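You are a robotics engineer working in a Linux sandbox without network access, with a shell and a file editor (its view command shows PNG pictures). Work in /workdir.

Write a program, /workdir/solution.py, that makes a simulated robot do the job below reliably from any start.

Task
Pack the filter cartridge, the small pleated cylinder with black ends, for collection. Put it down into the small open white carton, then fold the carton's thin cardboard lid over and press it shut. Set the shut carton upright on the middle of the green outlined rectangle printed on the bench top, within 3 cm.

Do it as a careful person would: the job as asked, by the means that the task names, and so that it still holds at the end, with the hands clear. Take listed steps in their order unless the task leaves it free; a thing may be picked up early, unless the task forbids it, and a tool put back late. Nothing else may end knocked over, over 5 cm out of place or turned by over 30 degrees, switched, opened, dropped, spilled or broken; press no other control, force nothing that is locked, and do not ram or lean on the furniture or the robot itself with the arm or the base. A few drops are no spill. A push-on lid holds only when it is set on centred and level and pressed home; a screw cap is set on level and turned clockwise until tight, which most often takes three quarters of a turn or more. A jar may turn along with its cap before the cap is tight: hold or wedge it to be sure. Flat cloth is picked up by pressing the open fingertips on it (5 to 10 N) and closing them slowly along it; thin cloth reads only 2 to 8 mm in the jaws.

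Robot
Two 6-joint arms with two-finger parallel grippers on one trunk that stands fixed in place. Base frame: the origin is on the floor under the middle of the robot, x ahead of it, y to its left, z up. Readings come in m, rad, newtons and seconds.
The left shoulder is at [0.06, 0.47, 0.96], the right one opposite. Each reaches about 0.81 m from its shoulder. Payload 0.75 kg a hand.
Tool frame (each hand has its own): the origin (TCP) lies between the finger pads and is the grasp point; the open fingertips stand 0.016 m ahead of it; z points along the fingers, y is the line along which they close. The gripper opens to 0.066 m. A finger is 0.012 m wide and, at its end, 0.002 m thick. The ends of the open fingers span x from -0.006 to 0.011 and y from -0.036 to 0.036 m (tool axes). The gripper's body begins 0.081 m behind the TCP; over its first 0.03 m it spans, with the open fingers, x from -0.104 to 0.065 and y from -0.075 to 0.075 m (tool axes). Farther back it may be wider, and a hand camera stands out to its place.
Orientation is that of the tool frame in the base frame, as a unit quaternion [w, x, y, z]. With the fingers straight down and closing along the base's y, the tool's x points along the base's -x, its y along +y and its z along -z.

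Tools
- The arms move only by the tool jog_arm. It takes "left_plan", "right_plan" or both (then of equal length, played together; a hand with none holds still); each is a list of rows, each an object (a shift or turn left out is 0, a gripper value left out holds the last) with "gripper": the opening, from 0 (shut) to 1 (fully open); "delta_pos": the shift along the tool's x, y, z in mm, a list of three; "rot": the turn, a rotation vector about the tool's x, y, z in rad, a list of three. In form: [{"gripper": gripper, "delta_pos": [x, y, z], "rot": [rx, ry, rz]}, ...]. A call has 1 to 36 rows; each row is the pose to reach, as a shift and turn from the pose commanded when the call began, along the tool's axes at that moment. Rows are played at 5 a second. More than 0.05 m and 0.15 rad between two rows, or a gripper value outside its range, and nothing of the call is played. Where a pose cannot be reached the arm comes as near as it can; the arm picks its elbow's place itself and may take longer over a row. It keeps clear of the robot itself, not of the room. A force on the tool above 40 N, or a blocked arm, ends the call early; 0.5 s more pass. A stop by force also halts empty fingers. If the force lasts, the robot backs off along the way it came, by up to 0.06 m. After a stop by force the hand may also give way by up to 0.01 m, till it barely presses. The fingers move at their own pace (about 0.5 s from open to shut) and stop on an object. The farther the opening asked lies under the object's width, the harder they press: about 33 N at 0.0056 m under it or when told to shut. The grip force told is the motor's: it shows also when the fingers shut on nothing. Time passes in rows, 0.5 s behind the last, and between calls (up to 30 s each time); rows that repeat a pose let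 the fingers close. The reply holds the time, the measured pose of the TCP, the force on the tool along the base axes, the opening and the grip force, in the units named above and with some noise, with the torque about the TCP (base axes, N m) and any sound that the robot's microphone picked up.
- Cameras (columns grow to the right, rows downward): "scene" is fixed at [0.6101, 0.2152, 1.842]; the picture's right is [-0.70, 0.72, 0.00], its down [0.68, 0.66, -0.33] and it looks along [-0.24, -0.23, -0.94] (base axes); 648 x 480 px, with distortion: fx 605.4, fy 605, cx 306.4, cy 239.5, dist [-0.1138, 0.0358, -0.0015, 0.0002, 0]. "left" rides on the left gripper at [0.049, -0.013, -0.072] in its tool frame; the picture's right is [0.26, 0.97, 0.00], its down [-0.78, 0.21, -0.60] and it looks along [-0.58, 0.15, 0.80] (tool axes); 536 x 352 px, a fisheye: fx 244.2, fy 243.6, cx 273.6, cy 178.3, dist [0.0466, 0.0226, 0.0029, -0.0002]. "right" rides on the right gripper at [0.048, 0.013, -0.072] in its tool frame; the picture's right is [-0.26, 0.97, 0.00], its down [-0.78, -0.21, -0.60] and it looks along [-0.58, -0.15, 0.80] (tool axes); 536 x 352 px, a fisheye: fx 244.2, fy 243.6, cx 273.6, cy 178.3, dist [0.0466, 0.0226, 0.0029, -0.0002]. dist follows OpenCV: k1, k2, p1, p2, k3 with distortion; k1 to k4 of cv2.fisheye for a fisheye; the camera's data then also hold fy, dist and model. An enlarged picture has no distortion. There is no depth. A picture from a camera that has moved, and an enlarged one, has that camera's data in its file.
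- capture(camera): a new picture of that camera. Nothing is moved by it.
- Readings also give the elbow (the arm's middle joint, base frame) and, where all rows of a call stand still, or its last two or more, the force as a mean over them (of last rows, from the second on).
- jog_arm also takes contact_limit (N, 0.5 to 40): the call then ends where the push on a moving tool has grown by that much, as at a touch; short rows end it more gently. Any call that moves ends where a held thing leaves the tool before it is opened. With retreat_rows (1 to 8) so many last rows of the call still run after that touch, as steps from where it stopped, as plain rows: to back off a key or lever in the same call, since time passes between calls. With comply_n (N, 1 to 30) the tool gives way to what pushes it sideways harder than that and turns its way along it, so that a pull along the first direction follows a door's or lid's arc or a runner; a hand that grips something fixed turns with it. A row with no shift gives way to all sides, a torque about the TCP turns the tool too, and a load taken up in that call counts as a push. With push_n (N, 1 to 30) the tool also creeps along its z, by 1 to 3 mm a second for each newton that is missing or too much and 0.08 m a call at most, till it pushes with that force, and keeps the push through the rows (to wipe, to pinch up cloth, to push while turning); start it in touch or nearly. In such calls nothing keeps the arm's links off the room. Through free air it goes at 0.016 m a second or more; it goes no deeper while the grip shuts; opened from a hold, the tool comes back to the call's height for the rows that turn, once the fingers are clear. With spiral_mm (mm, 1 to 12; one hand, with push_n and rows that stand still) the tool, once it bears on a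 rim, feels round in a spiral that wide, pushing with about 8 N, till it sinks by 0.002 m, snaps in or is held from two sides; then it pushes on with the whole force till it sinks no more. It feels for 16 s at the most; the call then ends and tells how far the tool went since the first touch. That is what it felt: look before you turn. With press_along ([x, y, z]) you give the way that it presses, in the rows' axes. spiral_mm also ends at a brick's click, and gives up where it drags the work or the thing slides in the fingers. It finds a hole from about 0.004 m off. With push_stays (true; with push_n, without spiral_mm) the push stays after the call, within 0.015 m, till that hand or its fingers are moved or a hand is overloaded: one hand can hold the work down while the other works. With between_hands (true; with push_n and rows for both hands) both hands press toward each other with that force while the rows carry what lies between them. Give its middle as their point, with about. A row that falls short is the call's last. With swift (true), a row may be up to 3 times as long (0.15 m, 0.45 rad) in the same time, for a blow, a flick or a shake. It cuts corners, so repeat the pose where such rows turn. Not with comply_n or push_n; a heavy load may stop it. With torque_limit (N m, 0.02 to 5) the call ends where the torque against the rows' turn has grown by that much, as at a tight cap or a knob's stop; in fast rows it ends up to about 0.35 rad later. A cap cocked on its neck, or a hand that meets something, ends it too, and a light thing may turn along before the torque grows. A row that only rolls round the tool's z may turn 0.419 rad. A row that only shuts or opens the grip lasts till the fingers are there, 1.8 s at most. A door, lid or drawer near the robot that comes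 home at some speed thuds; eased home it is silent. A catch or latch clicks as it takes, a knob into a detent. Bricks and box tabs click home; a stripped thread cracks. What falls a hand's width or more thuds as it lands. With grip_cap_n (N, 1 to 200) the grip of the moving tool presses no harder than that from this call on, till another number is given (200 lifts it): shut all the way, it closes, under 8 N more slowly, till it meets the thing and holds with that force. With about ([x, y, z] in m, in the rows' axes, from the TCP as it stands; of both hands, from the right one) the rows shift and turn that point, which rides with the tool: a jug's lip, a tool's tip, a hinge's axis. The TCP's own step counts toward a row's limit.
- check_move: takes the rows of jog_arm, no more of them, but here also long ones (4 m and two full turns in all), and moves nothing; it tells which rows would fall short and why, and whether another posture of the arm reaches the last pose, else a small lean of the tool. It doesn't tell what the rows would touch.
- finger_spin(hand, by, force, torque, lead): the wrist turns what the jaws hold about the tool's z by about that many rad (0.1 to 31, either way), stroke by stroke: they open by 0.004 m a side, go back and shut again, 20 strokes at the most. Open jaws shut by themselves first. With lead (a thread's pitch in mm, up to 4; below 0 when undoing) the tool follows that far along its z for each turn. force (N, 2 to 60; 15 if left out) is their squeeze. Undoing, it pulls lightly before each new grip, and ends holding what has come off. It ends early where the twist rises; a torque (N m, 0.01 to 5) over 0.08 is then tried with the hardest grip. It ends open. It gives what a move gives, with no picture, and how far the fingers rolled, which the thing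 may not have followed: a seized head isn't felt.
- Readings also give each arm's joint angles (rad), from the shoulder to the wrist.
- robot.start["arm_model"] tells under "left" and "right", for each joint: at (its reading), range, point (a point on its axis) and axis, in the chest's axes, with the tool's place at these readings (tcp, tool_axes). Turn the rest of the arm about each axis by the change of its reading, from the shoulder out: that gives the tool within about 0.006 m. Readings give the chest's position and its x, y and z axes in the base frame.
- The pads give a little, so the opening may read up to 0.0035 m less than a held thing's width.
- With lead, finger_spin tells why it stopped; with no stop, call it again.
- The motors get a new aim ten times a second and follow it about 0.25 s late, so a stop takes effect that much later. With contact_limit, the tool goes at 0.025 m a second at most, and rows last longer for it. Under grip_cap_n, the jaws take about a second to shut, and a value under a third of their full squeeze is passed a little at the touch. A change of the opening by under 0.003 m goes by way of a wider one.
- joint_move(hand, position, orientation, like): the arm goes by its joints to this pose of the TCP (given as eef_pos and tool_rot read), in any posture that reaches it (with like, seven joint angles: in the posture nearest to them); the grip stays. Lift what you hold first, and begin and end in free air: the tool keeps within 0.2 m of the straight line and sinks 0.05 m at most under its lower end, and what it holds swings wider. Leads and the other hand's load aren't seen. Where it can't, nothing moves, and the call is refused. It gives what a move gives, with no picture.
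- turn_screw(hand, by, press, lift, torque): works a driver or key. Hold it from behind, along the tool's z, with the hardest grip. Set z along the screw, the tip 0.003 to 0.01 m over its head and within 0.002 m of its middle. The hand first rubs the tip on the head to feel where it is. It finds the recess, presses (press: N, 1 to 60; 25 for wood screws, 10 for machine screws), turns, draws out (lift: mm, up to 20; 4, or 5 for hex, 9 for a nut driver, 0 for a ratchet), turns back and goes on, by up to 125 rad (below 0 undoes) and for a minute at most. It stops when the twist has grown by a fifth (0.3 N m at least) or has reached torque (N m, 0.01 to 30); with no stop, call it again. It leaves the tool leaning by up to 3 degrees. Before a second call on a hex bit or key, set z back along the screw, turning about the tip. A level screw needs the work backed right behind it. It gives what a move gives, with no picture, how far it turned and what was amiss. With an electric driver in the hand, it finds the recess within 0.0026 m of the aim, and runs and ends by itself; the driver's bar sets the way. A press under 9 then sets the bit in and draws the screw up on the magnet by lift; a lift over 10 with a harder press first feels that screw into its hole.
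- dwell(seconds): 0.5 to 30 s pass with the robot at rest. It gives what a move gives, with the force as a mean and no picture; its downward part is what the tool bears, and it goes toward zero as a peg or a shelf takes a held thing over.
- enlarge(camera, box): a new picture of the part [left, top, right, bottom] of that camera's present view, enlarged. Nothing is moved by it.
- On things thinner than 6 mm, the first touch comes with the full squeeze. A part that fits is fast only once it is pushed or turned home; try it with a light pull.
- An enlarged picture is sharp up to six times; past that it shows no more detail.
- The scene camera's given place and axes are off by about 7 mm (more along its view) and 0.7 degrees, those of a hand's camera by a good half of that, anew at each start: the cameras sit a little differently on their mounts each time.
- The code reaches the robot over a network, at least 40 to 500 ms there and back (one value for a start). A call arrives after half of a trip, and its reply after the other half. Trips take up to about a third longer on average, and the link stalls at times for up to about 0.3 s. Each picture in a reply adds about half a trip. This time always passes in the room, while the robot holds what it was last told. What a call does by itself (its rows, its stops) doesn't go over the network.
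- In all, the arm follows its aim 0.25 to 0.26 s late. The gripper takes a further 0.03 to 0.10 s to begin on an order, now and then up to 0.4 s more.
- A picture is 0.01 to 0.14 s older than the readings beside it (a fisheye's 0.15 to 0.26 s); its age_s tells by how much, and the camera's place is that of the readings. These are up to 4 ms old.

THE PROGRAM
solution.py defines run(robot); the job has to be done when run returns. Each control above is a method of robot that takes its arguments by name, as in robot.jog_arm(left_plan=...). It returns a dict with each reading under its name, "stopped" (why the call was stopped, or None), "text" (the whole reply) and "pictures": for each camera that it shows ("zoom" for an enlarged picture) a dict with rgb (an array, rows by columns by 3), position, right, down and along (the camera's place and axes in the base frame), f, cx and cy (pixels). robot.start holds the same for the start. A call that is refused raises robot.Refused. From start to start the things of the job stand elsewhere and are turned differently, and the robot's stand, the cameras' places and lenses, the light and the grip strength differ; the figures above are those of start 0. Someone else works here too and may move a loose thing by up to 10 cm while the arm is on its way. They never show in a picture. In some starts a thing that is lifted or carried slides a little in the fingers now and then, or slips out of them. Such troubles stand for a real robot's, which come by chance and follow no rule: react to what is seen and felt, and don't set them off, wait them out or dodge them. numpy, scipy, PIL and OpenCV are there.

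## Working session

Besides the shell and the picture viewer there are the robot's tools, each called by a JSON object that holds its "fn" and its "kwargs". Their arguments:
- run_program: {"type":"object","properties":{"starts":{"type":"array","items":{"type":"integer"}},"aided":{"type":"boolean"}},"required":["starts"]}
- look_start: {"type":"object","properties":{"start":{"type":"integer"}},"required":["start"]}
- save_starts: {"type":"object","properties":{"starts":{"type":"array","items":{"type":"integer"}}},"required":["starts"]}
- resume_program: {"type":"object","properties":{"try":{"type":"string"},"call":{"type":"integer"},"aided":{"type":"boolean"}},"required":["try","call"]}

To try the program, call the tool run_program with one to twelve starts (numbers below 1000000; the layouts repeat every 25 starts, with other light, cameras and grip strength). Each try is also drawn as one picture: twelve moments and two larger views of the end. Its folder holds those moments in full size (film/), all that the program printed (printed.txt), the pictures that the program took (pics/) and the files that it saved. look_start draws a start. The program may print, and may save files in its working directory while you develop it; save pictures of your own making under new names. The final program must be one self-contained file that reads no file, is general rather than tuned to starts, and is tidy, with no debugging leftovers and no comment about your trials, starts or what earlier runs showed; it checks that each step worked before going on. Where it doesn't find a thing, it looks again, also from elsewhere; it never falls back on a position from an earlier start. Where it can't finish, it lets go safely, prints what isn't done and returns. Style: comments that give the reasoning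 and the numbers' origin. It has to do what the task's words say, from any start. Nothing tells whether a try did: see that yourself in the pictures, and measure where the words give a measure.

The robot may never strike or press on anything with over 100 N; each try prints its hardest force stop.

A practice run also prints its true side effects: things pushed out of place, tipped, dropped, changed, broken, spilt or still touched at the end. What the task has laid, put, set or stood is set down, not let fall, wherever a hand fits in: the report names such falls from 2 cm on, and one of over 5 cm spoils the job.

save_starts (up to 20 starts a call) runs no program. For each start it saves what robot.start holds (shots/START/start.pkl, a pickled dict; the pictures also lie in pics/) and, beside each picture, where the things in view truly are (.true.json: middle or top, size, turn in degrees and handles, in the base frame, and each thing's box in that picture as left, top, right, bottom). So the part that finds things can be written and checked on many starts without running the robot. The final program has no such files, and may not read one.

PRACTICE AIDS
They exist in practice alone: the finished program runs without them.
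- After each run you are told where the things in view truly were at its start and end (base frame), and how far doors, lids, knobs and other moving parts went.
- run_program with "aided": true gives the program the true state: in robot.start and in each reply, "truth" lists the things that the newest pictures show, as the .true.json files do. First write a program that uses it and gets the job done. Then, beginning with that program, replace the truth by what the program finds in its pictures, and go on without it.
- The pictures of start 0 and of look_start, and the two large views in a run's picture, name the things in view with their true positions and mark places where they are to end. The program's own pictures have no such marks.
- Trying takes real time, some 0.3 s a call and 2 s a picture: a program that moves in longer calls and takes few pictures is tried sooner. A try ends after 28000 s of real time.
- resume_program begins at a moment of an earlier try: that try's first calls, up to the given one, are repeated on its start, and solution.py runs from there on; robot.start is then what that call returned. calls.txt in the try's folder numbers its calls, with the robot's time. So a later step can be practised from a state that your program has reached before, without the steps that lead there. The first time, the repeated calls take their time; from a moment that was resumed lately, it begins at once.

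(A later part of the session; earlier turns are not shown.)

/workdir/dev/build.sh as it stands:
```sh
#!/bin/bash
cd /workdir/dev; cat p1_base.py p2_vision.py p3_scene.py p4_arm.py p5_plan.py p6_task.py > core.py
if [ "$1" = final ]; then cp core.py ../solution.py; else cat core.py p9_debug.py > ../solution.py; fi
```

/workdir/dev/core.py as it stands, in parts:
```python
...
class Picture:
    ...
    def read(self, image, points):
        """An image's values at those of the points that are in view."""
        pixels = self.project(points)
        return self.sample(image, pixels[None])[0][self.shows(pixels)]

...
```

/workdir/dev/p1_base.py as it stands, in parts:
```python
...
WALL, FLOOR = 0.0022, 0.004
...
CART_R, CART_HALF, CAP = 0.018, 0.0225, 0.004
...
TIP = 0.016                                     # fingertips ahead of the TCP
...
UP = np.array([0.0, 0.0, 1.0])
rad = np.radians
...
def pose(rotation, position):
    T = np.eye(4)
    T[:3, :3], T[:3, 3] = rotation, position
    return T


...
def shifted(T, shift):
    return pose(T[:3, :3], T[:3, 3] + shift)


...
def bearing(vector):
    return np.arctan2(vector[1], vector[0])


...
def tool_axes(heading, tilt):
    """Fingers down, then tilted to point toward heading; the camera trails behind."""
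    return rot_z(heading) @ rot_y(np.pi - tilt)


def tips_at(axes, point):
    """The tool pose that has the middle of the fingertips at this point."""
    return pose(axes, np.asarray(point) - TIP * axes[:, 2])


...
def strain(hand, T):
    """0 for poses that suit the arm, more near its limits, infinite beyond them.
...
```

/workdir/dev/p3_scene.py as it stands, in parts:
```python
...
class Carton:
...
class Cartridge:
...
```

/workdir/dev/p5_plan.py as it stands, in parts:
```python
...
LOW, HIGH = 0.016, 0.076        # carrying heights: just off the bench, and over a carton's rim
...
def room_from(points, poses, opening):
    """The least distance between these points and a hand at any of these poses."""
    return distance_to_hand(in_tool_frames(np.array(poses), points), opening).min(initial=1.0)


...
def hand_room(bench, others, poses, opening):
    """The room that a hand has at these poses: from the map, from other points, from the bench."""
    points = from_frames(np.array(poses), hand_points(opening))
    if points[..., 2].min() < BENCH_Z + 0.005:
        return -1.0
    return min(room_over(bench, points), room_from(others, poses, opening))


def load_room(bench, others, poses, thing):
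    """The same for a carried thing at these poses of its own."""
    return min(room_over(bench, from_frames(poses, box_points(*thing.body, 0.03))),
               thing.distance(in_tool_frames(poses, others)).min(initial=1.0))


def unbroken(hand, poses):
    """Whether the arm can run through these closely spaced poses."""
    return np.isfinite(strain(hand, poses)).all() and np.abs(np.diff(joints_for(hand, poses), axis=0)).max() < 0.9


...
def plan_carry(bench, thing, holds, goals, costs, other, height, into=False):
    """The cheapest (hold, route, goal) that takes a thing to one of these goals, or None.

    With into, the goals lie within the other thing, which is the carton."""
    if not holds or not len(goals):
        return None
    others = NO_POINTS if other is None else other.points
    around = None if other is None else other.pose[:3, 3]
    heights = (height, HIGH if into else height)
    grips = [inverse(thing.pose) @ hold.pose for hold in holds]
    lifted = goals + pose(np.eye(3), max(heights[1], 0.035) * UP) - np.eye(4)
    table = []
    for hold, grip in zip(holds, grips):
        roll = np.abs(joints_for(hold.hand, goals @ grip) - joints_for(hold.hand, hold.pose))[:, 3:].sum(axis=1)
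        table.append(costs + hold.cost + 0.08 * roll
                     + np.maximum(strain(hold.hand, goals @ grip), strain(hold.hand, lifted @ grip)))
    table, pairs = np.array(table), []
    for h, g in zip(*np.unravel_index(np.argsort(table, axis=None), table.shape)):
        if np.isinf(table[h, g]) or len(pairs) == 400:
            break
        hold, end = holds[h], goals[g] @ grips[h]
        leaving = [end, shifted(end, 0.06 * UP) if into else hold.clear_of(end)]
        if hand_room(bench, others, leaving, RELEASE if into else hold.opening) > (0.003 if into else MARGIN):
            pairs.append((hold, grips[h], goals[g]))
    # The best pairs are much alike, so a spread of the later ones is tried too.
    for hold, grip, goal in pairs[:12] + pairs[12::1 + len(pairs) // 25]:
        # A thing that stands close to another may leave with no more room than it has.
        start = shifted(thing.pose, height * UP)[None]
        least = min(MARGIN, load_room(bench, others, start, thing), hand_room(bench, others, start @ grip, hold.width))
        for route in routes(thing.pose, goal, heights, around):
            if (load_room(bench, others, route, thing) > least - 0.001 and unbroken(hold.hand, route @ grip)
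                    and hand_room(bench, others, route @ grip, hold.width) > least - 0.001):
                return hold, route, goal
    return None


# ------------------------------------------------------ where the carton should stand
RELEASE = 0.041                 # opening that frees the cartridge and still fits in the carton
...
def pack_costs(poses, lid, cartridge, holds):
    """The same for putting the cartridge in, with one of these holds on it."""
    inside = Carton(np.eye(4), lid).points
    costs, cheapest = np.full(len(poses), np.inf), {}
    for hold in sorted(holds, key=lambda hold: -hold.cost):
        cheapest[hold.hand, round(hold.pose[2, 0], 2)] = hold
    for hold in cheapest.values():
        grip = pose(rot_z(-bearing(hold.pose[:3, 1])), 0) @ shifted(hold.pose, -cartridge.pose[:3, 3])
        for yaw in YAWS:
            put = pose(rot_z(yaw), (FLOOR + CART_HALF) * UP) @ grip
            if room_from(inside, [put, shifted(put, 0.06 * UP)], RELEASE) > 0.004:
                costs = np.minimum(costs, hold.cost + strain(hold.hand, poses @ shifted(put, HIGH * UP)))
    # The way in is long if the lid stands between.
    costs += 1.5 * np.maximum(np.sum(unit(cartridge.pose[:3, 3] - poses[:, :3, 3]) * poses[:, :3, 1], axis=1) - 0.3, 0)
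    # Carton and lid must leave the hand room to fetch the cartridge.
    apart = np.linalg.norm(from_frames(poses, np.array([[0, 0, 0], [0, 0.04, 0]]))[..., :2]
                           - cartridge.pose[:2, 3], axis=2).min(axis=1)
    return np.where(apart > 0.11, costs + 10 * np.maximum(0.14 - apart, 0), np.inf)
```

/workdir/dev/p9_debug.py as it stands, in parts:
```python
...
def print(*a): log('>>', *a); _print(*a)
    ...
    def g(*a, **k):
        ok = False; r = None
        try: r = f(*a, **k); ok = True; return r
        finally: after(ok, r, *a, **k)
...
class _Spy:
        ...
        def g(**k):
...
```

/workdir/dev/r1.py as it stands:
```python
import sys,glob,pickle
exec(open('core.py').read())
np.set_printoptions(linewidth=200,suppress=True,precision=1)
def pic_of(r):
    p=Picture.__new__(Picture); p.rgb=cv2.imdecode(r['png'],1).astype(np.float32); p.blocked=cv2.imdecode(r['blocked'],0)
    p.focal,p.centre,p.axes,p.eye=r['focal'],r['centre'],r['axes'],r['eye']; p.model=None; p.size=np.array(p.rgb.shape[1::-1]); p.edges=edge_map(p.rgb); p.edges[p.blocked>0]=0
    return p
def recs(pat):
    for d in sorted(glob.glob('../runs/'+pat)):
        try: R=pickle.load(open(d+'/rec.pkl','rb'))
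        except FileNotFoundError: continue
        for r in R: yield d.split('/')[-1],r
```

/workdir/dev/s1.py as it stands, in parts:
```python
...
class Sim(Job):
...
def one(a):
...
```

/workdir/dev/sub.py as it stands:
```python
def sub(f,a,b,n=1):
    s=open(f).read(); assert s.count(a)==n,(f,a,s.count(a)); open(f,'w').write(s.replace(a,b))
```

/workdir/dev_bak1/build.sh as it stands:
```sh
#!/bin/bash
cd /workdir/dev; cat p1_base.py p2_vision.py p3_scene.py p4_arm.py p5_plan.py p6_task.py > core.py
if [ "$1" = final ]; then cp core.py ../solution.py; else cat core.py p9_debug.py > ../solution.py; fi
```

```bash
cd /workdir/dev; export OMP_NUM_THREADS=1 OPENBLAS_NUM_THREADS=1; cat s1.py | cut -c1-220; python s1.py "[2,9,10,12,23]" | cut -c1-400
```

```text
# offline planner simulation
import sys,pickle,json,time,glob
exec(open('core.py').read())
np.set_printoptions(linewidth=200,suppress=True,precision=2)
def tru(s):
    d=json.load(open(f'../shots/{s}/pics/000_scene.true.json')); return {t['name']+('_top' if 'top' in t else ''):t for t in d['things']}
class FakeBench(Bench):
    def __init__(s,mark,things):
        g=bench_grid(CELL); s.to_edge=np.min(g[...,:2]-(mark[:2,3]-[0.082,0.1065]),axis=2); t=np.zeros(g.shape[:2],np.uint8)
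        for c,h in things: t|=np.all(np.abs(g[...,:2]-c)<h,axis=2)
        s.to_things=CELL*cv2.distanceTransform(1-t,cv2.DIST_L2,5)
def world(s):
    d=pickle.load(open(f'../shots/{s}/start.pkl','rb')); tr=tru(s); p=Picture(d['pictures']['scene']); M=pose(rot_z(np.pi/2),tr['green pick-up mark_top']['top'])
    # tray front from the red pixels
    g=bench_grid(CELL); top=p.sample(p.rgb,p.project(g)); red=(top[...,0]>1.7*top[...,1])&(top[...,0]>60)&(np.abs(g[...,1]-M[1,3])<0.08); x=np.percentile(g[...,0][red],0.5) if red.sum()>20 else 0.68
    things=[((x+0.1,M[1,3]+0.12),(0.1,0.245)),((x+0.04,M[1,3]+0.43),(0.04,0.04)),((x+0.14,M[1,3]+0.66),(0.14,0.15))]
    b=tr['small white carton']; c=tr.get('filter cartridge',{'centre':[0.33,0.21]})
    return d,M,FakeBench(M,things),Carton(carton_at(b['centre'],rad(b['yaw'])),130),Cartridge(standing_at(c['centre']))
class Sim(Job):
    def __init__(s,bench,mark,carton,cart):
        s.bench,s.mark,s.carton,s.cartridge=bench,mark,carton,cart; s.packed=s.shut=s.delivered=s.bold=False; s.log=[]; s.tried=[]; s.unsuited=[]
    def d(s,h,route,goal,T): return '%s w%.0f t%.0f c%.1f n%d h%.0f ->(%.2f,%.2f,%.0f)'%(h.hand[0],h.width*1e3,np.degrees(np.arcsin(-h.pose[2,0])),h.cost,len(route),(route[0]-T)[2,3]*1e3,*goal[:2,3],np.degrees(wrap(beari
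    def move(s,thing,plan):
        if plan is None: return False
        s.log.append(thing.name[:5].upper()+' '+s.d(*plan,thing.pose)); goal=shifted(plan[2],[*s.rng.normal(0,0.003,2),0])
        if thing.name=='carton':
            s.carton=Carton(goal@pose(rot_z(s.rng.normal(0,0.03)),0),thing.lid)
            if s.packed: s.cartridge=Cartridge(standing_at(goal[:2,3],BENCH_Z+FLOOR))
            if s.shut and s.off_centre()<0.02: s.delivered=True
        else: s.cartridge=Cartridge(standing_at(goal[:2,3]) if lean(goal)<0.7 else goal)
        return True
    def insert(s,*plan): s.log.append('IN '+s.d(*plan,s.cartridge.pose)[:-17]); s.packed=True; s.unsuited=[]; s.cartridge=Cartridge(plan[2]); return True
    def close(s):
        plan=s.plan_fold(s.carton)
        if plan is None: return Job.close(s)
        s.shut=True; s.carton=Carton(s.carton.pose,0); p=s.plan(s.carton,[plan[0]],s.on_mark(),0,None); s.log.append('FOLD c%.1f %.1f '%(plan[0].cost,strain('left',plan[1]).max())+('deliver %.0f n%d'%(np.degrees(bearing(
def one(a):
    s,mode=a; d,M,B,C,K=world(s%25); rng=np.random.default_rng(s)
    def ok(xy,r): return B.at(B.to_edge,xy)>r-0.025 and B.at(B.to_things,xy)>r
    for _ in range(999):
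        C2,K2=C,K; v=rng.uniform(0.03,0.1)*rot_z(rng.uniform(0,7))[:2,0]
        if mode=='carton': C2=Carton(carton_at(C.pose[:2,3]+v,rng.uniform(0,7)),130)
        if mode=='cart': K2=Cartridge(standing_at(K.pose[:2,3]+v))
        if mode=='lying': K2=Cartridge(lying_at((K.pose[:2,3]+C.pose[:2,3])/2+v,rng.uniform(0,7)))
        if mode=='' or (C2 is C or ok(C2.pose[:2,3],0.05)) and ok(K2.pose[:2,3],0.025) and box_distance(apply(inverse(C2.pose),K2.points),*C2.body).min()>0.005: break
    J=Sim(B,M,C2,K2); J.rng=rng; t=time.time()
    if mode=='shut': J.packed=J.shut=True; J.carton=Carton(carton_at(C.pose[:2,3],rng.uniform(0,7)),0); J.cartridge=Cartridge(standing_at(C.pose[:2,3],BENCH_Z+FLOOR))
    if mode=='packed': J.packed=True; J.carton=Carton(carton_at(C.pose[:2,3],rng.uniform(0,7)),130); J.cartridge=Cartridge(standing_at(C.pose[:2,3],BENCH_Z+FLOOR))
    head='%d (%.2f,%.2f,%.0f) k(%.2f,%.2f) '%(s,*J.carton.pose[:2,3],np.degrees(bearing(J.carton.pose[:3,0])),*K2.pose[:2,3])
    for i in range(10):
        if J.delivered: break
        ok=(J.deliver if J.shut else J.close if J.packed else J.pack)()
        if not ok and J.bold: J.log.append('STUCK'); break
        J.bold=not ok
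        if J.bold: J.log.append('bold')
    return head+' | '.join(J.log)+' %.0fs'%(time.time()-t),J.delivered,len(J.log)
if __name__=='__main__':
    from multiprocessing import Pool
    cv2.setNumThreads(1)
    R=Pool(2).map(one,[(s,sys.argv[2] if len(sys.argv)>2 else '') for s in eval(sys.argv[1])],1)
    lim=int(sys.argv[3]) if len(sys.argv)>3 else 0
    for o,ok,n in R:
        if not ok or n>lim: print(o)
    print(sum(r[1] for r in R),len(R),np.bincount([r[2] for r in R]))
2 (0.43,-0.00,-57) k(0.38,0.24) CARTO l w2 t45 c0.3 n12 h16 ->(0.46,0.10,15) | CARTO l w2 t15 c0.3 n9 h16 ->(0.46,0.12,75) | CARTR l w36 t0 c0.0 n11 h16 ->(0.44,0.34,15) | IN l w36 t-15 c0.1 n21 h16  | FOLD c0.4 0.0 deliver 60 n19 10s
9 (0.37,-0.06,-111) k(0.40,0.18) CARTO l w2 t-45 c0.2 n26 h16 ->(0.40,0.32,-90) | CARTO l w2 t-15 c0.2 n25 h16 ->(0.40,0.06,90) | IN l w36 t-15 c0.4 n14 h16  | FOLD c0.4 0.0 deliver 75 n19 7s
10 (0.45,-0.06,62) k(0.45,0.16) CARTO r w60 t58 c0.6 n15 h16 ->(0.52,0.08,30) | CARTO l w2 t-15 c1.5 n19 h16 ->(0.50,0.34,30) | IN l w36 t-8 c0.0 n17 h16 | CARTO l w60 t58 c0.4 n17 h16 ->(0.50,0.10,30) | FOLD c0.4 0.0 deliver 0 n21 6s
12 (0.49,0.19,-3) k(0.33,0.17) CARTO l w2 t15 c0.3 n9 h16 ->(0.48,0.12,30) | CARTO l w2 t15 c0.3 n6 h16 ->(0.46,0.10,15) | IN l w36 t-15 c0.6 n20 h16  | FOLD c0.8 0.0 deliver 0 n16 7s
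23 (0.30,0.07,-5) k(0.33,0.15) CARTO l w2 t0 c0.2 n14 h16 ->(0.36,0.04,105) | CARTO l w2 t-15 c0.2 n7 h16 ->(0.36,0.02,75) | CARTR l w36 t10 c0.0 n8 h16 ->(0.36,0.20,15) | IN l w36 t-15 c0.1 n18 h16  | FOLD c0.5 0.0 deliver 75 n14 8s
5 5 [0 0 0 0 2 3]
```

```bash
cd /workdir/dev; export OMP_NUM_THREADS=1 OPENBLAS_NUM_THREADS=1; cat > t28.py <<'E'
exec(open('r1.py').read())
C=Carton(np.eye(4),130); K=Cartridge(pose(np.eye(3),(FLOOR+CART_HALF)*UP))
for tilt in (-30,-15,-8,0,10,20,30):
    row=[]
    for yaw in range(0,181,15):
        h=rad(yaw-90); A=tool_axes(h,rad(tilt)); T=tips_at(A,K.pose[:3,3]+CART_HALF*UP+A@[-0.003,0,TIP])
        row.append(room_from(C.points,[T,shifted(T,0.06*UP)],RELEASE)*1e3)
    print('%4d'%tilt,np.array(row))
E
python t28.py; cat > t29.py <<'E'
exec(open('s1.py').read().split("if __name__")[0])
_p=plan_carry
def plan_carry(bench,thing,holds,goals,costs,other,height,into=False):
    r=_p(bench,thing,holds,goals,costs,other,height,into)
    if into: print('  into',other.pose[:2,3],'%.0f'%np.degrees(bearing(other.pose[:3,0])),r is not None,len(holds))
    return r
_f=Sim.plan_fold
def pf(s,c):
    r=_f(s,c); print('    fold',r is not None); return r
Sim.plan_fold=pf
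for s in (2,9,23): print(one((s,''))[0][:60])
E
python t29.py
```

```text
 -30 [ -2.6  -7.   -7.5  -6.2  -7.3  -7.2  -8.8 -13.2 -16.6 -17.3 -15.7 -13.4  -7.8]
 -15 [  5.2  -1.1  -4.2  -5.8  -7.3  -6.9  -7.3  -8.7 -10.3  -9.3  -6.3  -1.5   5.2]
  -8 [ 6.3  0.7 -2.5 -5.4 -7.3 -6.6 -7.3 -7.6 -7.3 -5.4 -3.2  0.7  6.3]
   0 [ 3.7  3.7 -1.8 -4.9 -7.3 -7.2 -7.3 -7.2 -7.3 -4.9 -1.8  3.7  7.6]
  10 [-5.8 -6.7 -6.8 -7.1 -7.3 -7.7 -7.3 -6.7 -7.3 -5.5 -2.7  1.3  5.9]
  20 [-11.4 -13.2 -15.7 -10.4 -10.3  -9.1  -7.3  -7.1  -7.3  -6.   -4.7  -1.6   4.3]
  30 [ -4.3 -11.2 -15.2 -16.2 -14.4 -12.5  -8.8  -7.2  -7.3  -6.2  -7.2  -5.6  -1. ]
  into [ 0.43 -0.  ] -57 False 164
  into [0.46 0.09] 18 False 147
  into [0.46 0.12] 76 False 101
  into [0.46 0.12] 76 True 159
    fold True
    fold True
    fold True
    fold True
    fold True
2 (0.43,-0.00,-57) k(0.38,0.24) CARTO l w2 t45 c0.3 n12 h16 
  into [ 0.37 -0.06] -111 False 158
  into [0.4  0.32] -88 True 142
    fold False
  into [0.4  0.06] 90 True 133
    fold True
9 (0.37,-0.06,-111) k(0.40,0.18) CARTO l w2 t-45 c0.2 n26 h1
  into [0.3  0.07] -5 False 10
  into [0.36 0.03] 106 False 142
  into [0.35 0.02] 76 False 95
  into [0.35 0.02] 76 True 157
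    fold True
    fold True
    fold True
    fold True
    fold True
23 (0.30,0.07,-5) k(0.33,0.15) CARTO l w2 t0 c0.2 n14 h16 ->
```

```bash
cd /workdir/dev; export OMP_NUM_THREADS=1 OPENBLAS_NUM_THREADS=1; cat > t29.py <<'E'
exec(open('s1.py').read().split("if __name__")[0])
src=open('p5_plan.py').read(); a=src.index('def plan_carry'); b=src.index('# ------------------------------------------------------ where')
src=src[a:b].replace("    # The best pairs are much alike","    if into: print('  into',other.pose[:2,3],'%.0f'%np.degrees(bearing(other.pose[:3,0])),len(holds),'finite',np.isfinite(table).sum(),'pairs',len(pairs),[(h.hand[0],round(np.degrees(np.arcsin(-h.pose[2,0]))),round(np.degrees(bearing(h.pose[:3,1])-np.pi/2)),round(np.degrees(bearing((g@k)[:3,1])-np.pi/2))) for h,k,g in pairs[:4]])\n    # The best pairs are much alike")
src=src.replace("                return hold, route, goal","                return hold, route, goal\n            if into: WHY.append((load_room(bench, others, route, thing) > least - 0.001, bool(unbroken(hold.hand, route @ grip)), hand_room(bench, others, route @ grip, hold.width) > least - 0.001))")
src=src.replace("    return None\n\n\n","    if into: print('   fail',Counter(tuple(map(int,w)) for w in WHY)); WHY.clear()\n    return None\n")
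from collections import Counter
WHY=[]; exec(src)
for s in (2,23): print(one((s,''))[0][:60])
E
python t29.py
```

```text
  into [ 0.43 -0.  ] -57 164 finite 345 pairs 0 []
   fail Counter()
  into [0.46 0.09] 18 147 finite 653 pairs 17 [('l', -15, -240, -252), ('l', -15, -255, -252), ('l', -15, 90, -252), ('l', -15, 75, -252)]
   fail Counter({(0, 0, 0): 348, (0, 1, 0): 162, (1, 0, 0): 72, (1, 1, 0): 19, (1, 0, 1): 11})
  into [0.46 0.12] 76 101 finite 664 pairs 10 [('l', -15, -195, -194), ('l', -15, 60, -194), ('l', -15, 75, -194), ('l', -15, 90, -194)]
   fail Counter({(0, 0, 0): 172, (0, 1, 0): 96, (1, 0, 1): 39, (1, 0, 0): 39, (1, 1, 0): 8, (0, 0, 1): 6})
  into [0.46 0.12] 76 159 finite 952 pairs 18 [('l', -15, -165, -194), ('l', -15, -150, -194), ('l', -15, -135, -194), ('l', -15, -180, -194)]
2 (0.43,-0.00,-57) k(0.38,0.24) CARTO l w2 t45 c0.3 n12 h16 
  into [0.3  0.07] -5 10 finite 155 pairs 0 []
   fail Counter({(0, 0, 0): 41, (0, 1, 0): 38, (1, 0, 0): 21, (1, 0, 1): 9, (1, 1, 0): 6, (0, 0, 1): 1})
  into [0.36 0.03] 106 142 finite 956 pairs 0 []
   fail Counter()
  into [0.35 0.02] 76 95 finite 584 pairs 10 [('l', -15, 30, -194), ('l', -15, 45, -194), ('l', -15, 60, -194), ('l', -15, 75, -194)]
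   fail Counter({(0, 0, 0): 231, (0, 1, 0): 80, (1, 0, 1): 22, (1, 1, 0): 12, (0, 0, 1): 9, (1, 0, 0): 6})
  into [0.35 0.02] 76 157 finite 933 pairs 18 [('l', -15, -180, -194), ('l', -15, -165, -194), ('l', -15, -195, -194), ('l', -15, -150, -194)]
23 (0.30,0.07,-5) k(0.33,0.15) CARTO l w2 t0 c0.2 n14 h16 ->
```

```bash
cd /workdir/dev; export OMP_NUM_THREADS=1 OPENBLAS_NUM_THREADS=1; python - <<'E'
from sub import sub
sub('p5_plan.py','''                costs = np.minimum(costs, hold.cost + strain(hold.hand, poses @ shifted(put, HIGH * UP)))
''','''                effort = strain(hold.hand, poses @ shifted(put, HIGH * UP))
                # Over 0.5 the arm is within 0.012 m of a limit, and the carton may land that far off.
                costs = np.minimum(costs, hold.cost + effort + (effort > 0.5))
''')
E
./build.sh; time python s1.py "range(50)" '' 3 | cut -c1-330
```

```text
0 (0.51,0.08,-58) k(0.50,0.20) CARTO l w2 t30 c0.2 n25 h16 ->(0.50,0.36,-30) | IN l w36 t-15 c0.1 n16 h16 | CARTO l w2 t15 c0.3 n18 h16 ->(0.50,0.12,30) | FOLD c0.6 0.0 deliver 0 n17 3s
2 (0.43,-0.00,-57) k(0.38,0.24) CARTO l w2 t45 c0.3 n12 h16 ->(0.46,0.10,15) | CARTO l w2 t15 c0.3 n9 h16 ->(0.46,0.12,75) | CARTR l w36 t0 c0.0 n11 h16 ->(0.44,0.34,15) | IN l w36 t-15 c0.1 n21 h16  | FOLD c0.4 0.0 deliver 60 n19 9s
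9 (0.37,-0.06,-111) k(0.40,0.18) CARTO l w2 t-45 c0.2 n26 h16 ->(0.40,0.32,-90) | CARTO l w2 t-15 c0.2 n26 h16 ->(0.40,0.06,75) | IN l w36 t-8 c0.2 n20 h16 - | FOLD c0.5 0.0 deliver 60 n19 6s
10 (0.45,-0.06,62) k(0.45,0.16) CARTO r w60 t58 c0.6 n15 h16 ->(0.52,0.08,30) | CARTO l w2 t-15 c1.5 n19 h16 ->(0.50,0.34,30) | IN l w36 t-8 c0.0 n17 h16 | CARTO l w60 t58 c0.4 n17 h16 ->(0.50,0.10,30) | FOLD c0.4 0.0 deliver 0 n21 5s
13 (0.42,0.06,-22) k(0.46,0.14) CARTO l w2 t30 c0.2 n20 h16 ->(0.46,0.30,0) | IN l w36 t-15 c0.1 n15 h1 | CARTO l w2 t-15 c0.2 n14 h16 ->(0.46,0.12,30) | FOLD c0.4 0.0 deliver 0 n20 3s
16 (0.47,0.03,-171) k(0.40,0.13) CARTO l w2 t30 c0.3 n23 h16 ->(0.46,0.32,0) | IN l w36 t0 c0.0 n18 h16 | CARTO l w2 t0 c0.2 n15 h16 ->(0.40,0.14,30) | FOLD c0.4 0.0 deliver 0 n18 6s
20 (0.48,-0.01,-130) k(0.40,0.12) CARTO l w2 t30 c1.1 n19 h16 ->(0.46,0.26,-105) | IN l w36 t0 c0.0 n16 h16 | CARTO l w2 t0 c0.2 n20 h16 ->(0.46,0.14,75) | FOLD c0.4 0.0 deliver 60 n20 4s
23 (0.30,0.07,-5) k(0.33,0.15) CARTO l w2 t0 c0.2 n14 h16 ->(0.36,0.04,105) | CARTO l w2 t-15 c0.2 n7 h16 ->(0.36,0.02,75) | CARTR l w36 t10 c0.0 n8 h16 ->(0.36,0.20,15) | IN l w36 t-15 c0.1 n18 h16  | FOLD c0.5 0.0 deliver 75 n14 7s
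25 (0.51,0.08,-58) k(0.50,0.20) CARTO l w2 t30 c0.2 n25 h16 ->(0.50,0.36,-30) | IN l w36 t-15 c0.1 n16 h16 | CARTO l w2 t15 c0.3 n17 h16 ->(0.50,0.12,30) | FOLD c0.8 0.0 deliver 0 n17 4s
34 (0.37,-0.06,-111) k(0.40,0.18) CARTO l w2 t-45 c0.2 n26 h16 ->(0.40,0.32,-90) | CARTO l w2 t-30 c0.2 n27 h16 ->(0.40,0.06,75) | IN l w36 t-15 c1.5 n16 h16 | FOLD c0.5 0.0 deliver 60 n19 7s
35 (0.45,-0.06,62) k(0.45,0.16) CARTO r w60 t58 c0.6 n15 h16 ->(0.52,0.08,30) | CARTR l w36 t20 c0.1 n16 h16 ->(0.48,0.38,30) | CARTO r w60 t58 c0.4 n9 h16 ->(0.50,0.14,75) | IN l w36 t-15 c0.6 n21 h16  | FOLD c1.1 0.0 deliver 60 n23 8s
38 (0.42,0.06,-22) k(0.46,0.14) CARTO l w2 t30 c0.2 n20 h16 ->(0.46,0.30,0) | IN l w36 t-15 c0.1 n15 h1 | CARTO l w2 t-15 c0.2 n14 h16 ->(0.46,0.12,30) | FOLD c0.4 0.0 deliver 0 n20 4s
41 (0.47,0.03,-171) k(0.40,0.13) CARTO l w2 t30 c0.3 n23 h16 ->(0.46,0.32,0) | IN l w36 t0 c0.0 n18 h16 | CARTO l w2 t0 c0.2 n15 h16 ->(0.40,0.14,30) | FOLD c0.4 0.0 deliver 0 n18 6s
45 (0.48,-0.01,-130) k(0.40,0.12) CARTO l w2 t30 c1.1 n19 h16 ->(0.46,0.26,-105) | IN l w36 t0 c0.0 n16 h16 | CARTO l w2 t0 c0.2 n20 h16 ->(0.46,0.14,75) | FOLD c0.4 0.0 deliver 60 n20 4s
50 50 [ 0  0  2 34 10  4]
real	1m49.402s
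user	3m34.962s
sys	0m0.351s
```

{"fn": "run_program", "kwargs": {"starts": [66,52,54,56,58,59,60,61,62,63,67,72]}}

```text
start 66: the program ran to its end; ended at 221 s after 135 calls; force stops 0; side effects: none; picture: runs/020_start66/film.png
truly, at the start (base frame, m): filter cartridge middle [0.397, 0.133, 0.955], turned 79.0 degrees; small white carton top [0.466, 0.034, 0.934], turned -171.0 degrees; small white carton lid middle [0.474, -0.016, 1.016], turned to 130.0 degrees (shut 0.0, open 150.0); small white carton middle [0.466, 0.034, 0.96], turned -171.0 degrees; green pick-up mark top [0.415, -0.115, 0.93], turned -90.0 degrees; reject tray middle [0.603, -0.1, 0.955], turned -90.0 degrees; undersized dummy cheese middle [0.603, -0.06, 0.947], turned -90.0 degrees; pass tray middle [0.603, 0.14, 0.955], turned -90.0 degrees; round dummy cheese middle [0.613, 0.185, 0.954], turned -90.0 degrees; ash grey dummy cheese middle [0.573, 0.315, 0.947], turned -90.0 degrees; top right drawer middle [0.479, 0.055, 0.798], slid to 0.0 (shut 0.0, open 0.38)
truly, at the end (base frame, m): small white carton top [0.411, -0.112, 0.934], turned 76.0 degrees; small white carton lid middle [0.412, -0.113, 0.992], turned to -0.0 degrees (shut 0.0, open 150.0); small white carton middle [0.411, -0.112, 0.96], turned 76.0 degrees; green pick-up mark top [0.415, -0.115, 0.93], turned -90.0 degrees; round dummy cheese middle [0.588, 0.59, 0.963], turned -90.0 degrees; ash grey dummy cheese middle [0.573, 0.315, 0.947], turned -90.0 degrees; wire rack middle [0.638, 0.52, 0.936], turned -89.0 degrees; tall white dummy cheese middle [0.563, 0.74, 0.959], turned -90.0 degrees
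truly, parts that move: small white carton lid turns from 0 (shut) to 150 (open) degrees: 130 at the start, -0 to 132.5 on the way, -0 at the end; top right drawer slides from 0 (shut) to 380 (open) mm: 0 at the start, 0 to 0 on the way, 0 at the end; second right drawer slides from 0 (shut) to 380 (open) mm: 0 at the start, 0 to 0 on the way, 0 at the end
Moving the carton with the left hand.
Putting the cartridge in with the left hand.
Moving the carton with the left hand.
Folding the lid over.
Setting the carton on the rectangle.
Done: the shut carton stands 5 mm from the rectangle's middle.

start 52: the program ran to its end; ended at 191 s after 128 calls; force stops 0; side effects: none; picture: runs/020_start52/film.png
truly, at the start (base frame, m): filter cartridge middle [0.384, 0.24, 0.955], turned -179.0 degrees; small white carton top [0.429, -0.004, 0.934], turned -57.0 degrees; small white carton lid middle [0.471, 0.023, 1.016], turned to 130.0 degrees (shut 0.0, open 150.0); small white carton middle [0.429, -0.004, 0.96], turned -57.0 degrees; green pick-up mark top [0.465, -0.165, 0.93], turned -90.0 degrees; top right drawer middle [0.529, 0.005, 0.798], slid to 0.0 (shut 0.0, open 0.38)
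truly, at the end (base frame, m): small white carton lid middle [0.466, -0.162, 0.992], turned to -0.0 degrees (shut 0.0, open 150.0); small white carton middle [0.466, -0.16, 0.96], turned -13.0 degrees
truly, parts that move: small white carton lid turns from 0 (shut) to 150 (open) degrees: 130 at the start, -0 to 130.4 on the way, -0 at the end; top right drawer slides from 0 (shut) to 380 (open) mm: 0 at the start, 0 to 0 on the way, 0 at the end; second right drawer slides from 0 (shut) to 380 (open) mm: 0 at the start, 0 to 0 on the way, 0 at the end
Moving the carton with the left hand.
Putting the cartridge in with the left hand.
Looking again: the left hand does not find the cartridge where it was.
Putting the cartridge in with the left hand.
Folding the lid over.
Setting the carton on the rectangle.
Done: the shut carton stands 4 mm from the rectangle's middle.

start 54: the program ran to its end; ended at 207 s after 131 calls; force stops 0; side effects: none; picture: runs/020_start54/film.png
truly, at the start (base frame, m): filter cartridge middle [0.402, 0.164, 0.955], turned -164.0 degrees; small white carton top [0.307, 0.028, 0.934], turned -96.0 degrees; small white carton lid middle [0.357, 0.023, 1.016], turned to 130.0 degrees (shut 0.0, open 150.0); small white carton middle [0.307, 0.028, 0.96], turned -96.0 degrees; green pick-up mark top [0.365, -0.215, 0.93], turned -90.0 degrees; ash grey dummy cheese middle [0.523, 0.215, 0.947], turned -90.0 degrees; undersized dummy cheese middle [0.553, -0.16, 0.947], turned -90.0 degrees; round dummy cheese middle [0.563, 0.085, 0.954], turned -90.0 degrees; pass tray middle [0.553, 0.04, 0.955], turned -90.0 degrees; reject tray middle [0.553, -0.2, 0.955], turned -90.0 degrees; top right drawer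 middle [0.429, -0.045, 0.798], slid to 0.0 (shut 0.0, open 0.38); flat orange dummy cheese middle [0.653, 0.2, 0.944], turned -90.0 degrees
truly, at the end (base frame, m): small white carton top [0.373, -0.214, 0.934], turned 89.0 degrees; small white carton lid middle [0.375, -0.214, 0.992], turned to -0.0 degrees (shut 0.0, open 150.0); small white carton middle [0.373, -0.214, 0.96], turned 89.0 degrees; green pick-up mark top [0.365, -0.215, 0.93], turned -90.0 degrees; round dummy cheese middle [0.538, 0.49, 0.963], turned -90.0 degrees; tall white dummy cheese middle [0.513, 0.64, 0.959], turned -90.0 degrees; wire rack middle [0.588, 0.42, 0.936], turned -89.0 degrees; round dummy cheese middle [0.638, 0.485, 0.962], turned -60.0 degrees; ash grey dummy cheese middle [0.523, 0.215, 0.947], turned -90.0 degrees; reject tray middle [0.553, -0.2, 0.955], turned -90.0 degrees
truly, parts that move: small white carton lid turns from 0 (shut) to 150 (open) degrees: 130 at the start, -0 to 130.1 on the way, -0 at the end; top right drawer slides from 0 (shut) to 380 (open) mm: 0 at the start, 0 to 0 on the way, 0 at the end; second right drawer slides from 0 (shut) to 380 (open) mm: 0 at the start, 0 to 0 on the way, 0 at the end
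Moving the carton with the left hand.
Putting the cartridge in with the left hand.
Looking again: the left hand does not find the cartridge where it was.
Putting the cartridge in with the left hand.
Folding the lid over.
Setting the carton on the rectangle.
Done: the shut carton stands 9 mm from the rectangle's middle.

start 56: the program ran to its end; ended at 190 s after 126 calls; force stops 0; side effects: none; picture: runs/020_start56/film.png
truly, at the start (base frame, m): filter cartridge middle [0.406, 0.199, 0.955], turned -124.0 degrees; small white carton top [0.354, 0.11, 0.934], turned -167.0 degrees; small white carton lid middle [0.365, 0.061, 1.016], turned to 130.0 degrees (shut 0.0, open 150.0); small white carton middle [0.354, 0.11, 0.96], turned -167.0 degrees; green pick-up mark top [0.365, -0.165, 0.93], turned -90.0 degrees; ash grey dummy cheese middle [0.57, 0.232, 0.947], turned -90.0 degrees; round dummy cheese middle [0.61, 0.102, 0.954], turned -90.0 degrees; pass tray middle [0.6, 0.057, 0.955], turned -90.0 degrees; top right drawer middle [0.429, 0.005, 0.798], slid to 0.0 (shut 0.0, open 0.38); flat orange dummy cheese middle [0.7, 0.217, 0.944], turned -90.0 degrees
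truly, at the end (base frame, m): small white carton top [0.367, -0.166, 0.934], turned 73.0 degrees; small white carton lid middle [0.368, -0.167, 0.992], turned to -0.0 degrees (shut 0.0, open 150.0); small white carton middle [0.367, -0.166, 0.96], turned 73.0 degrees; green pick-up mark top [0.365, -0.165, 0.93], turned -90.0 degrees; round dummy cheese middle [0.585, 0.507, 0.963], turned -90.0 degrees; tall white dummy cheese middle [0.56, 0.657, 0.959], turned -90.0 degrees; wire rack middle [0.635, 0.437, 0.936], turned -89.0 degrees; ash grey dummy cheese middle [0.57, 0.232, 0.947], turned -90.0 degrees; round dummy cheese middle [0.685, 0.502, 0.962], turned -60.0 degrees
truly, parts that move: small white carton lid turns from 0 (shut) to 150 (open) degrees: 130 at the start, -0 to 130 on the way, -0 at the end; top right drawer slides from 0 (shut) to 380 (open) mm: 0 at the start, 0 to 0 on the way, 0 at the end; second right drawer slides from 0 (shut) to 380 (open) mm: 0 at the start, 0 to 0 on the way, 0 at the end; gauge power key slides from 0 (shut) to 2 (open) mm: -0 at the start, -0 to -0 on the way, -0 at the end
Moving the carton with the left hand.
Putting the cartridge in with the left hand.
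Looking again: the left hand does not find the cartridge where it was.
Putting the cartridge in with the left hand.
Folding the lid over.
Setting the carton on the rectangle.
Done: the shut carton stands 3 mm from the rectangle's middle.

start 58: the program ran to its end; ended at 175 s after 91 calls; force stops 0; side effects: none; picture: runs/020_start58/film.png
truly, at the start (base frame, m): filter cartridge middle [0.27, 0.057, 0.955], turned 180.0 degrees; small white carton top [0.414, 0.127, 0.934], turned 89.0 degrees; small white carton lid middle [0.364, 0.128, 1.016], turned to 130.0 degrees (shut 0.0, open 150.0); small white carton middle [0.414, 0.127, 0.96], turned 89.0 degrees; green pick-up mark top [0.365, -0.165, 0.93], turned -90.0 degrees; ash grey dummy cheese middle [0.608, 0.265, 0.947], turned -90.0 degrees; round dummy cheese middle [0.648, 0.135, 0.954], turned -90.0 degrees; pass tray middle [0.638, 0.09, 0.955], turned -90.0 degrees; top right drawer middle [0.429, 0.005, 0.798], slid to 0.0 (shut 0.0, open 0.38)
truly, at the end (base frame, m): small white carton top [0.365, -0.164, 0.934], turned 74.0 degrees; small white carton lid middle [0.366, -0.165, 0.992], turned to -0.0 degrees (shut 0.0, open 150.0); small white carton middle [0.365, -0.164, 0.96], turned 74.0 degrees; green pick-up mark top [0.365, -0.165, 0.93], turned -90.0 degrees; round dummy cheese middle [0.623, 0.54, 0.963], turned -90.0 degrees; tall white dummy cheese middle [0.598, 0.69, 0.959], turned -90.0 degrees; ash grey dummy cheese middle [0.608, 0.265, 0.947], turned -90.0 degrees; wire rack middle [0.673, 0.47, 0.936], turned -89.0 degrees
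truly, parts that move: small white carton lid turns from 0 (shut) to 150 (open) degrees: 130 at the start, -0 to 130 on the way, -0 at the end; top right drawer slides from 0 (shut) to 380 (open) mm: 0 at the start, 0 to 0 on the way, 0 at the end; second right drawer slides from 0 (shut) to 380 (open) mm: 0 at the start, 0 to 0 on the way, 0 at the end
Putting the cartridge in with the left hand.
Folding the lid over.
Setting the carton on the rectangle.
Done: the shut carton stands 2 mm from the rectangle's middle.

start 59: the program ran to its end; ended at 210 s after 132 calls; force stops 0; side effects: none; picture: runs/020_start59/film.png
truly, at the start (base frame, m): filter cartridge middle [0.397, 0.177, 0.955], turned -129.0 degrees; small white carton top [0.366, -0.058, 0.934], turned -111.0 degrees; small white carton lid middle [0.413, -0.076, 1.016], turned to 130.0 degrees (shut 0.0, open 150.0); small white carton middle [0.366, -0.058, 0.96], turned -111.0 degrees; green pick-up mark top [0.415, -0.215, 0.93], turned -90.0 degrees; pass tray middle [0.593, 0.04, 0.955], turned -90.0 degrees; ash grey dummy cheese middle [0.563, 0.215, 0.947], turned -90.0 degrees; round dummy cheese middle [0.603, 0.085, 0.954], turned -90.0 degrees; undersized dummy cheese middle [0.593, -0.16, 0.947], turned -90.0 degrees; reject tray middle [0.593, -0.2, 0.955], turned -90.0 degrees; top right drawer middle [0.479, -0.045, 0.798], slid to 0.0 (shut 0.0, open 0.38)
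truly, at the end (base frame, m): small white carton top [0.415, -0.213, 0.934], turned 75.0 degrees; small white carton lid middle [0.417, -0.213, 0.992], turned to -0.0 degrees (shut 0.0, open 150.0); small white carton middle [0.415, -0.213, 0.96], turned 75.0 degrees; green pick-up mark top [0.415, -0.215, 0.93], turned -90.0 degrees; round dummy cheese middle [0.578, 0.49, 0.963], turned -90.0 degrees; wire rack middle [0.628, 0.42, 0.936], turned -89.0 degrees; ash grey dummy cheese middle [0.563, 0.215, 0.947], turned -90.0 degrees; round dummy cheese middle [0.678, 0.485, 0.962], turned -60.0 degrees
truly, parts that move: small white carton lid turns from 0 (shut) to 150 (open) degrees: 130 at the start, -0 to 130.9 on the way, -0 at the end; top right drawer slides from 0 (shut) to 380 (open) mm: 0 at the start, 0 to 0 on the way, 0 at the end; second right drawer slides from 0 (shut) to 380 (open) mm: 0 at the start, 0 to 0 on the way, 0 at the end
Moving the carton with the left hand.
Moving the carton with the left hand.
Putting the cartridge in with the left hand.
Folding the lid over.
Setting the carton on the rectangle.
Done: the shut carton stands 3 mm from the rectangle's middle.

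start 60: the program ran to its end; ended at 720 s after 488 calls; force stops 0; side effects: none; picture: runs/020_start60/film.png
truly, at the start (base frame, m): filter cartridge middle [0.454, 0.163, 0.955], turned -58.0 degrees; small white carton top [0.449, -0.057, 0.934], turned 62.0 degrees; small white carton lid middle [0.404, -0.034, 1.016], turned to 130.0 degrees (shut 0.0, open 150.0); small white carton middle [0.449, -0.057, 0.96], turned 62.0 degrees; green pick-up mark top [0.515, -0.215, 0.93], turned -90.0 degrees
truly, at the end (base frame, m): small white carton lid middle [0.516, -0.217, 0.992], turned to -0.0 degrees (shut 0.0, open 150.0); small white carton middle [0.515, -0.216, 0.96], turned 57.0 degrees
truly, parts that move: small white carton lid turns from 0 (shut) to 150 (open) degrees: 130 at the start, -0 to 130 on the way, -0 at the end; top right drawer slides from 0 (shut) to 380 (open) mm: 0 at the start, 0 to 0 on the way, 0 at the end; second right drawer slides from 0 (shut) to 380 (open) mm: 0 at the start, 0 to 0 on the way, 0 at the end; gauge power key slides from 0 (shut) to 2 (open) mm: -0 at the start, -0 to -0 on the way, -0 at the end
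Moving the carton with the right hand.
Looking again: the right hand does not find the carton where it was.
Moving the carton with the right hand.
Moving the carton with the left hand.
Putting the cartridge in with the left hand.
Moving the carton with the left hand.
Folding the lid over.
Looking again: the left hand does not find the carton where it was.
Folding the lid over.
Looking again: the left hand does not find the carton where it was.
Moving the carton with the left hand.
Folding the lid over.
Looking again: the left hand does not find the carton where it was.
Folding the lid over.
Looking again: the left hand does not find the carton where it was.
Moving the carton with the left hand.
Folding the lid over.
Looking again: the left hand does not find the carton where it was.
Folding the lid over.
Looking again: the left hand does not find the carton where it was.
Moving the carton with the right hand.
Folding the lid over.
Setting the carton on the rectangle.
Done: the shut carton stands 5 mm from the rectangle's middle.

start 61: the program ran to its end; ended at 190 s after 128 calls; force stops 0; side effects: none; picture: runs/020_start61/film.png
truly, at the start (base frame, m): filter cartridge middle [0.306, 0.243, 0.955], turned 83.0 degrees; small white carton top [0.454, 0.153, 0.934], turned 89.0 degrees; small white carton lid middle [0.404, 0.154, 1.016], turned to 130.0 degrees (shut 0.0, open 150.0); small white carton middle [0.454, 0.153, 0.96], turned 89.0 degrees; green pick-up mark top [0.365, -0.165, 0.93], turned -90.0 degrees; ash grey dummy cheese middle [0.57, 0.288, 0.947], turned -90.0 degrees; round dummy cheese middle [0.61, 0.158, 0.954], turned -90.0 degrees; pass tray middle [0.6, 0.113, 0.955], turned -90.0 degrees
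truly, at the end (base frame, m): small white carton top [0.366, -0.165, 0.934], turned 75.0 degrees; small white carton lid middle [0.368, -0.166, 0.992], turned to -0.0 degrees (shut 0.0, open 150.0); small white carton middle [0.366, -0.165, 0.96], turned 75.0 degrees; green pick-up mark top [0.365, -0.165, 0.93], turned -90.0 degrees; round dummy cheese middle [0.585, 0.563, 0.963], turned -90.0 degrees; ash grey dummy cheese middle [0.57, 0.288, 0.947], turned -90.0 degrees; wire rack middle [0.635, 0.493, 0.936], turned -89.0 degrees; tall white dummy cheese middle [0.56, 0.713, 0.959], turned -90.0 degrees; round dummy cheese middle [0.685, 0.558, 0.962], turned -60.0 degrees
truly, parts that move: small white carton lid turns from 0 (shut) to 150 (open) degrees: 130 at the start, -0 to 130.1 on the way, -0 at the end; top right drawer slides from 0 (shut) to 380 (open) mm: 0 at the start, 0 to 0 on the way, 0 at the end; second right drawer slides from 0 (shut) to 380 (open) mm: 0 at the start, 0 to 0 on the way, 0 at the end
Moving the carton with the left hand.
Putting the cartridge in with the left hand.
Folding the lid over.
Setting the carton on the rectangle.
Done: the shut carton stands 1 mm from the rectangle's middle.

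start 62: the program ran to its end; ended at 151 s after 106 calls; force stops 0; side effects: none; picture: runs/020_start62/film.png
truly, at the start (base frame, m): filter cartridge middle [0.332, 0.166, 0.955], turned 41.0 degrees; small white carton top [0.49, 0.188, 0.934], turned -3.0 degrees; small white carton lid middle [0.493, 0.238, 1.016], turned to 130.0 degrees (shut 0.0, open 150.0); small white carton middle [0.49, 0.188, 0.96], turned -3.0 degrees; green pick-up mark top [0.415, -0.115, 0.93], turned -90.0 degrees; ash grey dummy cheese middle [0.62, 0.368, 0.947], turned -90.0 degrees; round dummy cheese middle [0.66, 0.238, 0.954], turned -90.0 degrees; pass tray middle [0.65, 0.193, 0.955], turned -90.0 degrees
truly, at the end (base frame, m): small white carton top [0.412, -0.112, 0.934], turned 18.0 degrees; small white carton lid middle [0.412, -0.113, 0.992], turned to -0.0 degrees (shut 0.0, open 150.0); small white carton middle [0.412, -0.112, 0.96], turned 18.0 degrees; green pick-up mark top [0.415, -0.115, 0.93], turned -90.0 degrees; ash grey dummy cheese middle [0.62, 0.368, 0.947], turned -90.0 degrees; round dummy cheese middle [0.635, 0.643, 0.963], turned -90.0 degrees
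truly, parts that move: small white carton lid turns from 0 (shut) to 150 (open) degrees: 130 at the start, -0 to 130.1 on the way, -0 at the end; top right drawer slides from 0 (shut) to 380 (open) mm: 0 at the start, 0 to 0 on the way, 0 at the end; second right drawer slides from 0 (shut) to 380 (open) mm: 0 at the start, 0 to 0 on the way, 0 at the end
Moving the carton with the left hand.
Putting the cartridge in with the left hand.
Folding the lid over.
Setting the carton on the rectangle.
Done: the shut carton stands 2 mm from the rectangle's middle.

start 63: the program ran to its end; ended at 225 s after 143 calls; force stops 0; side effects: none; picture: runs/020_start63/film.png
truly, at the start (base frame, m): filter cartridge middle [0.458, 0.145, 0.955], turned 66.0 degrees; small white carton top [0.416, 0.055, 0.934], turned -23.0 degrees; small white carton lid middle [0.435, 0.101, 1.016], turned to 130.0 degrees (shut 0.0, open 150.0); small white carton middle [0.416, 0.055, 0.96], turned -23.0 degrees; green pick-up mark top [0.465, -0.165, 0.93], turned -90.0 degrees; undersized dummy cheese middle [0.649, -0.11, 0.947], turned -90.0 degrees; reject tray middle [0.649, -0.15, 0.955], turned -90.0 degrees; ash grey dummy cheese middle [0.619, 0.265, 0.947], turned -90.0 degrees; pass tray middle [0.649, 0.09, 0.955], turned -90.0 degrees; round dummy cheese middle [0.659, 0.135, 0.954], turned -90.0 degrees
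truly, at the end (base frame, m): small white carton top [0.465, -0.169, 0.934], turned -19.0 degrees; small white carton lid middle [0.464, -0.17, 0.992], turned to -0.0 degrees (shut 0.0, open 150.0); small white carton middle [0.465, -0.169, 0.96], turned -19.0 degrees; green pick-up mark top [0.465, -0.165, 0.93], turned -90.0 degrees; ash grey dummy cheese middle [0.619, 0.265, 0.947], turned -90.0 degrees
truly, parts that move: small white carton lid turns from 0 (shut) to 150 (open) degrees: 130 at the start, -0 to 130.1 on the way, -0 at the end; top right drawer slides from 0 (shut) to 380 (open) mm: 0 at the start, 0 to 0 on the way, 0 at the end; second right drawer slides from 0 (shut) to 380 (open) mm: 0 at the start, 0 to 0 on the way, 0 at the end
Moving the carton with the left hand.
Putting the cartridge in with the left hand.
Looking again: the left hand does not find the cartridge where it was.
Putting the cartridge in with the left hand.
Moving the carton with the left hand.
Folding the lid over.
Setting the carton on the rectangle.
Done: the shut carton stands 2 mm from the rectangle's middle.

start 67: the program ran to its end; ended at 181 s after 121 calls; force stops 0; side effects: none; picture: runs/020_start67/film.png
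truly, at the start (base frame, m): filter cartridge middle [0.328, 0.209, 0.955], turned 32.0 degrees; small white carton top [0.419, 0.134, 0.934], turned -113.0 degrees; small white carton lid middle [0.465, 0.115, 1.016], turned to 130.0 degrees (shut 0.0, open 150.0); small white carton middle [0.419, 0.134, 0.96], turned -113.0 degrees; green pick-up mark top [0.365, -0.165, 0.93], turned -90.0 degrees; ash grey dummy cheese middle [0.527, 0.265, 0.947], turned -90.0 degrees; round dummy cheese middle [0.567, 0.135, 0.954], turned -90.0 degrees; pass tray middle [0.557, 0.09, 0.955], turned -90.0 degrees; flat orange dummy cheese middle [0.657, 0.25, 0.944], turned -90.0 degrees
truly, at the end (base frame, m): small white carton top [0.365, -0.164, 0.934], turned 91.0 degrees; small white carton lid middle [0.366, -0.164, 0.992], turned to -0.0 degrees (shut 0.0, open 150.0); small white carton middle [0.365, -0.164, 0.96], turned 91.0 degrees; green pick-up mark top [0.365, -0.165, 0.93], turned -90.0 degrees; round dummy cheese middle [0.542, 0.54, 0.963], turned -90.0 degrees; wire rack middle [0.592, 0.47, 0.936], turned -89.0 degrees; tall white dummy cheese middle [0.517, 0.69, 0.959], turned -90.0 degrees; ash grey dummy cheese middle [0.527, 0.265, 0.947], turned -90.0 degrees; round dummy cheese middle [0.642, 0.535, 0.962], turned -60.0 degrees
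truly, parts that move: small white carton lid turns from 0 (shut) to 150 (open) degrees: 130 at the start, -0 to 130.8 on the way, -0 at the end; top right drawer slides from 0 (shut) to 380 (open) mm: 0 at the start, 0 to 0 on the way, 0 at the end; second right drawer slides from 0 (shut) to 380 (open) mm: 0 at the start, 0 to 0 on the way, 0 at the end
Moving the carton with the left hand.
Putting the cartridge in with the left hand.
Folding the lid over.
Setting the carton on the rectangle.
Done: the shut carton stands 0 mm from the rectangle's middle.

start 72: the program ran to its end; ended at 239 s after 139 calls; force stops 0; side effects: none; picture: runs/020_start72/film.png
truly, at the start (base frame, m): filter cartridge middle [0.332, 0.224, 0.955], turned 24.0 degrees; small white carton top [0.383, -0.048, 0.934], turned -135.0 degrees; small white carton lid middle [0.419, -0.083, 1.016], turned to 130.0 degrees (shut 0.0, open 150.0); small white carton middle [0.383, -0.048, 0.96], turned -135.0 degrees; green pick-up mark top [0.415, -0.115, 0.93], turned -90.0 degrees; top right drawer middle [0.479, 0.055, 0.798], slid to 0.0 (shut 0.0, open 0.38); pass tray middle [0.65, 0.109, 0.955], turned -90.0 degrees; round dummy cheese middle [0.66, 0.154, 0.954], turned -90.0 degrees; ash grey dummy cheese middle [0.62, 0.284, 0.947], turned -90.0 degrees; reject tray middle [0.65, -0.131, 0.955], turned -90.0 degrees; undersized dummy cheese middle [0.65, -0.091, 0.947], turned -90.0 degrees
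truly, at the end (base frame, m): small white carton top [0.416, -0.114, 0.934], turned 74.0 degrees; small white carton lid middle [0.417, -0.115, 0.992], turned to -0.0 degrees (shut 0.0, open 150.0); small white carton middle [0.416, -0.114, 0.96], turned 74.0 degrees; green pick-up mark top [0.415, -0.115, 0.93], turned -90.0 degrees; round dummy cheese middle [0.635, 0.559, 0.963], turned -90.0 degrees; ash grey dummy cheese middle [0.62, 0.284, 0.947], turned -90.0 degrees; tall white dummy cheese middle [0.61, 0.709, 0.959], turned -90.0 degrees
truly, parts that move: small white carton lid turns from 0 (shut) to 150 (open) degrees: 130 at the start, -0 to 131.8 on the way, -0 at the end; top right drawer slides from 0 (shut) to 380 (open) mm: 0 at the start, 0 to 0 on the way, 0 at the end; second right drawer slides from 0 (shut) to 380 (open) mm: 0 at the start, 0 to 0 on the way, 0 at the end
Moving the carton with the left hand.
Moving the carton with the left hand.
Putting the cartridge in with the left hand.
Folding the lid over.
Setting the carton on the rectangle.
Done: the shut carton stands 2 mm from the rectangle's middle.
```

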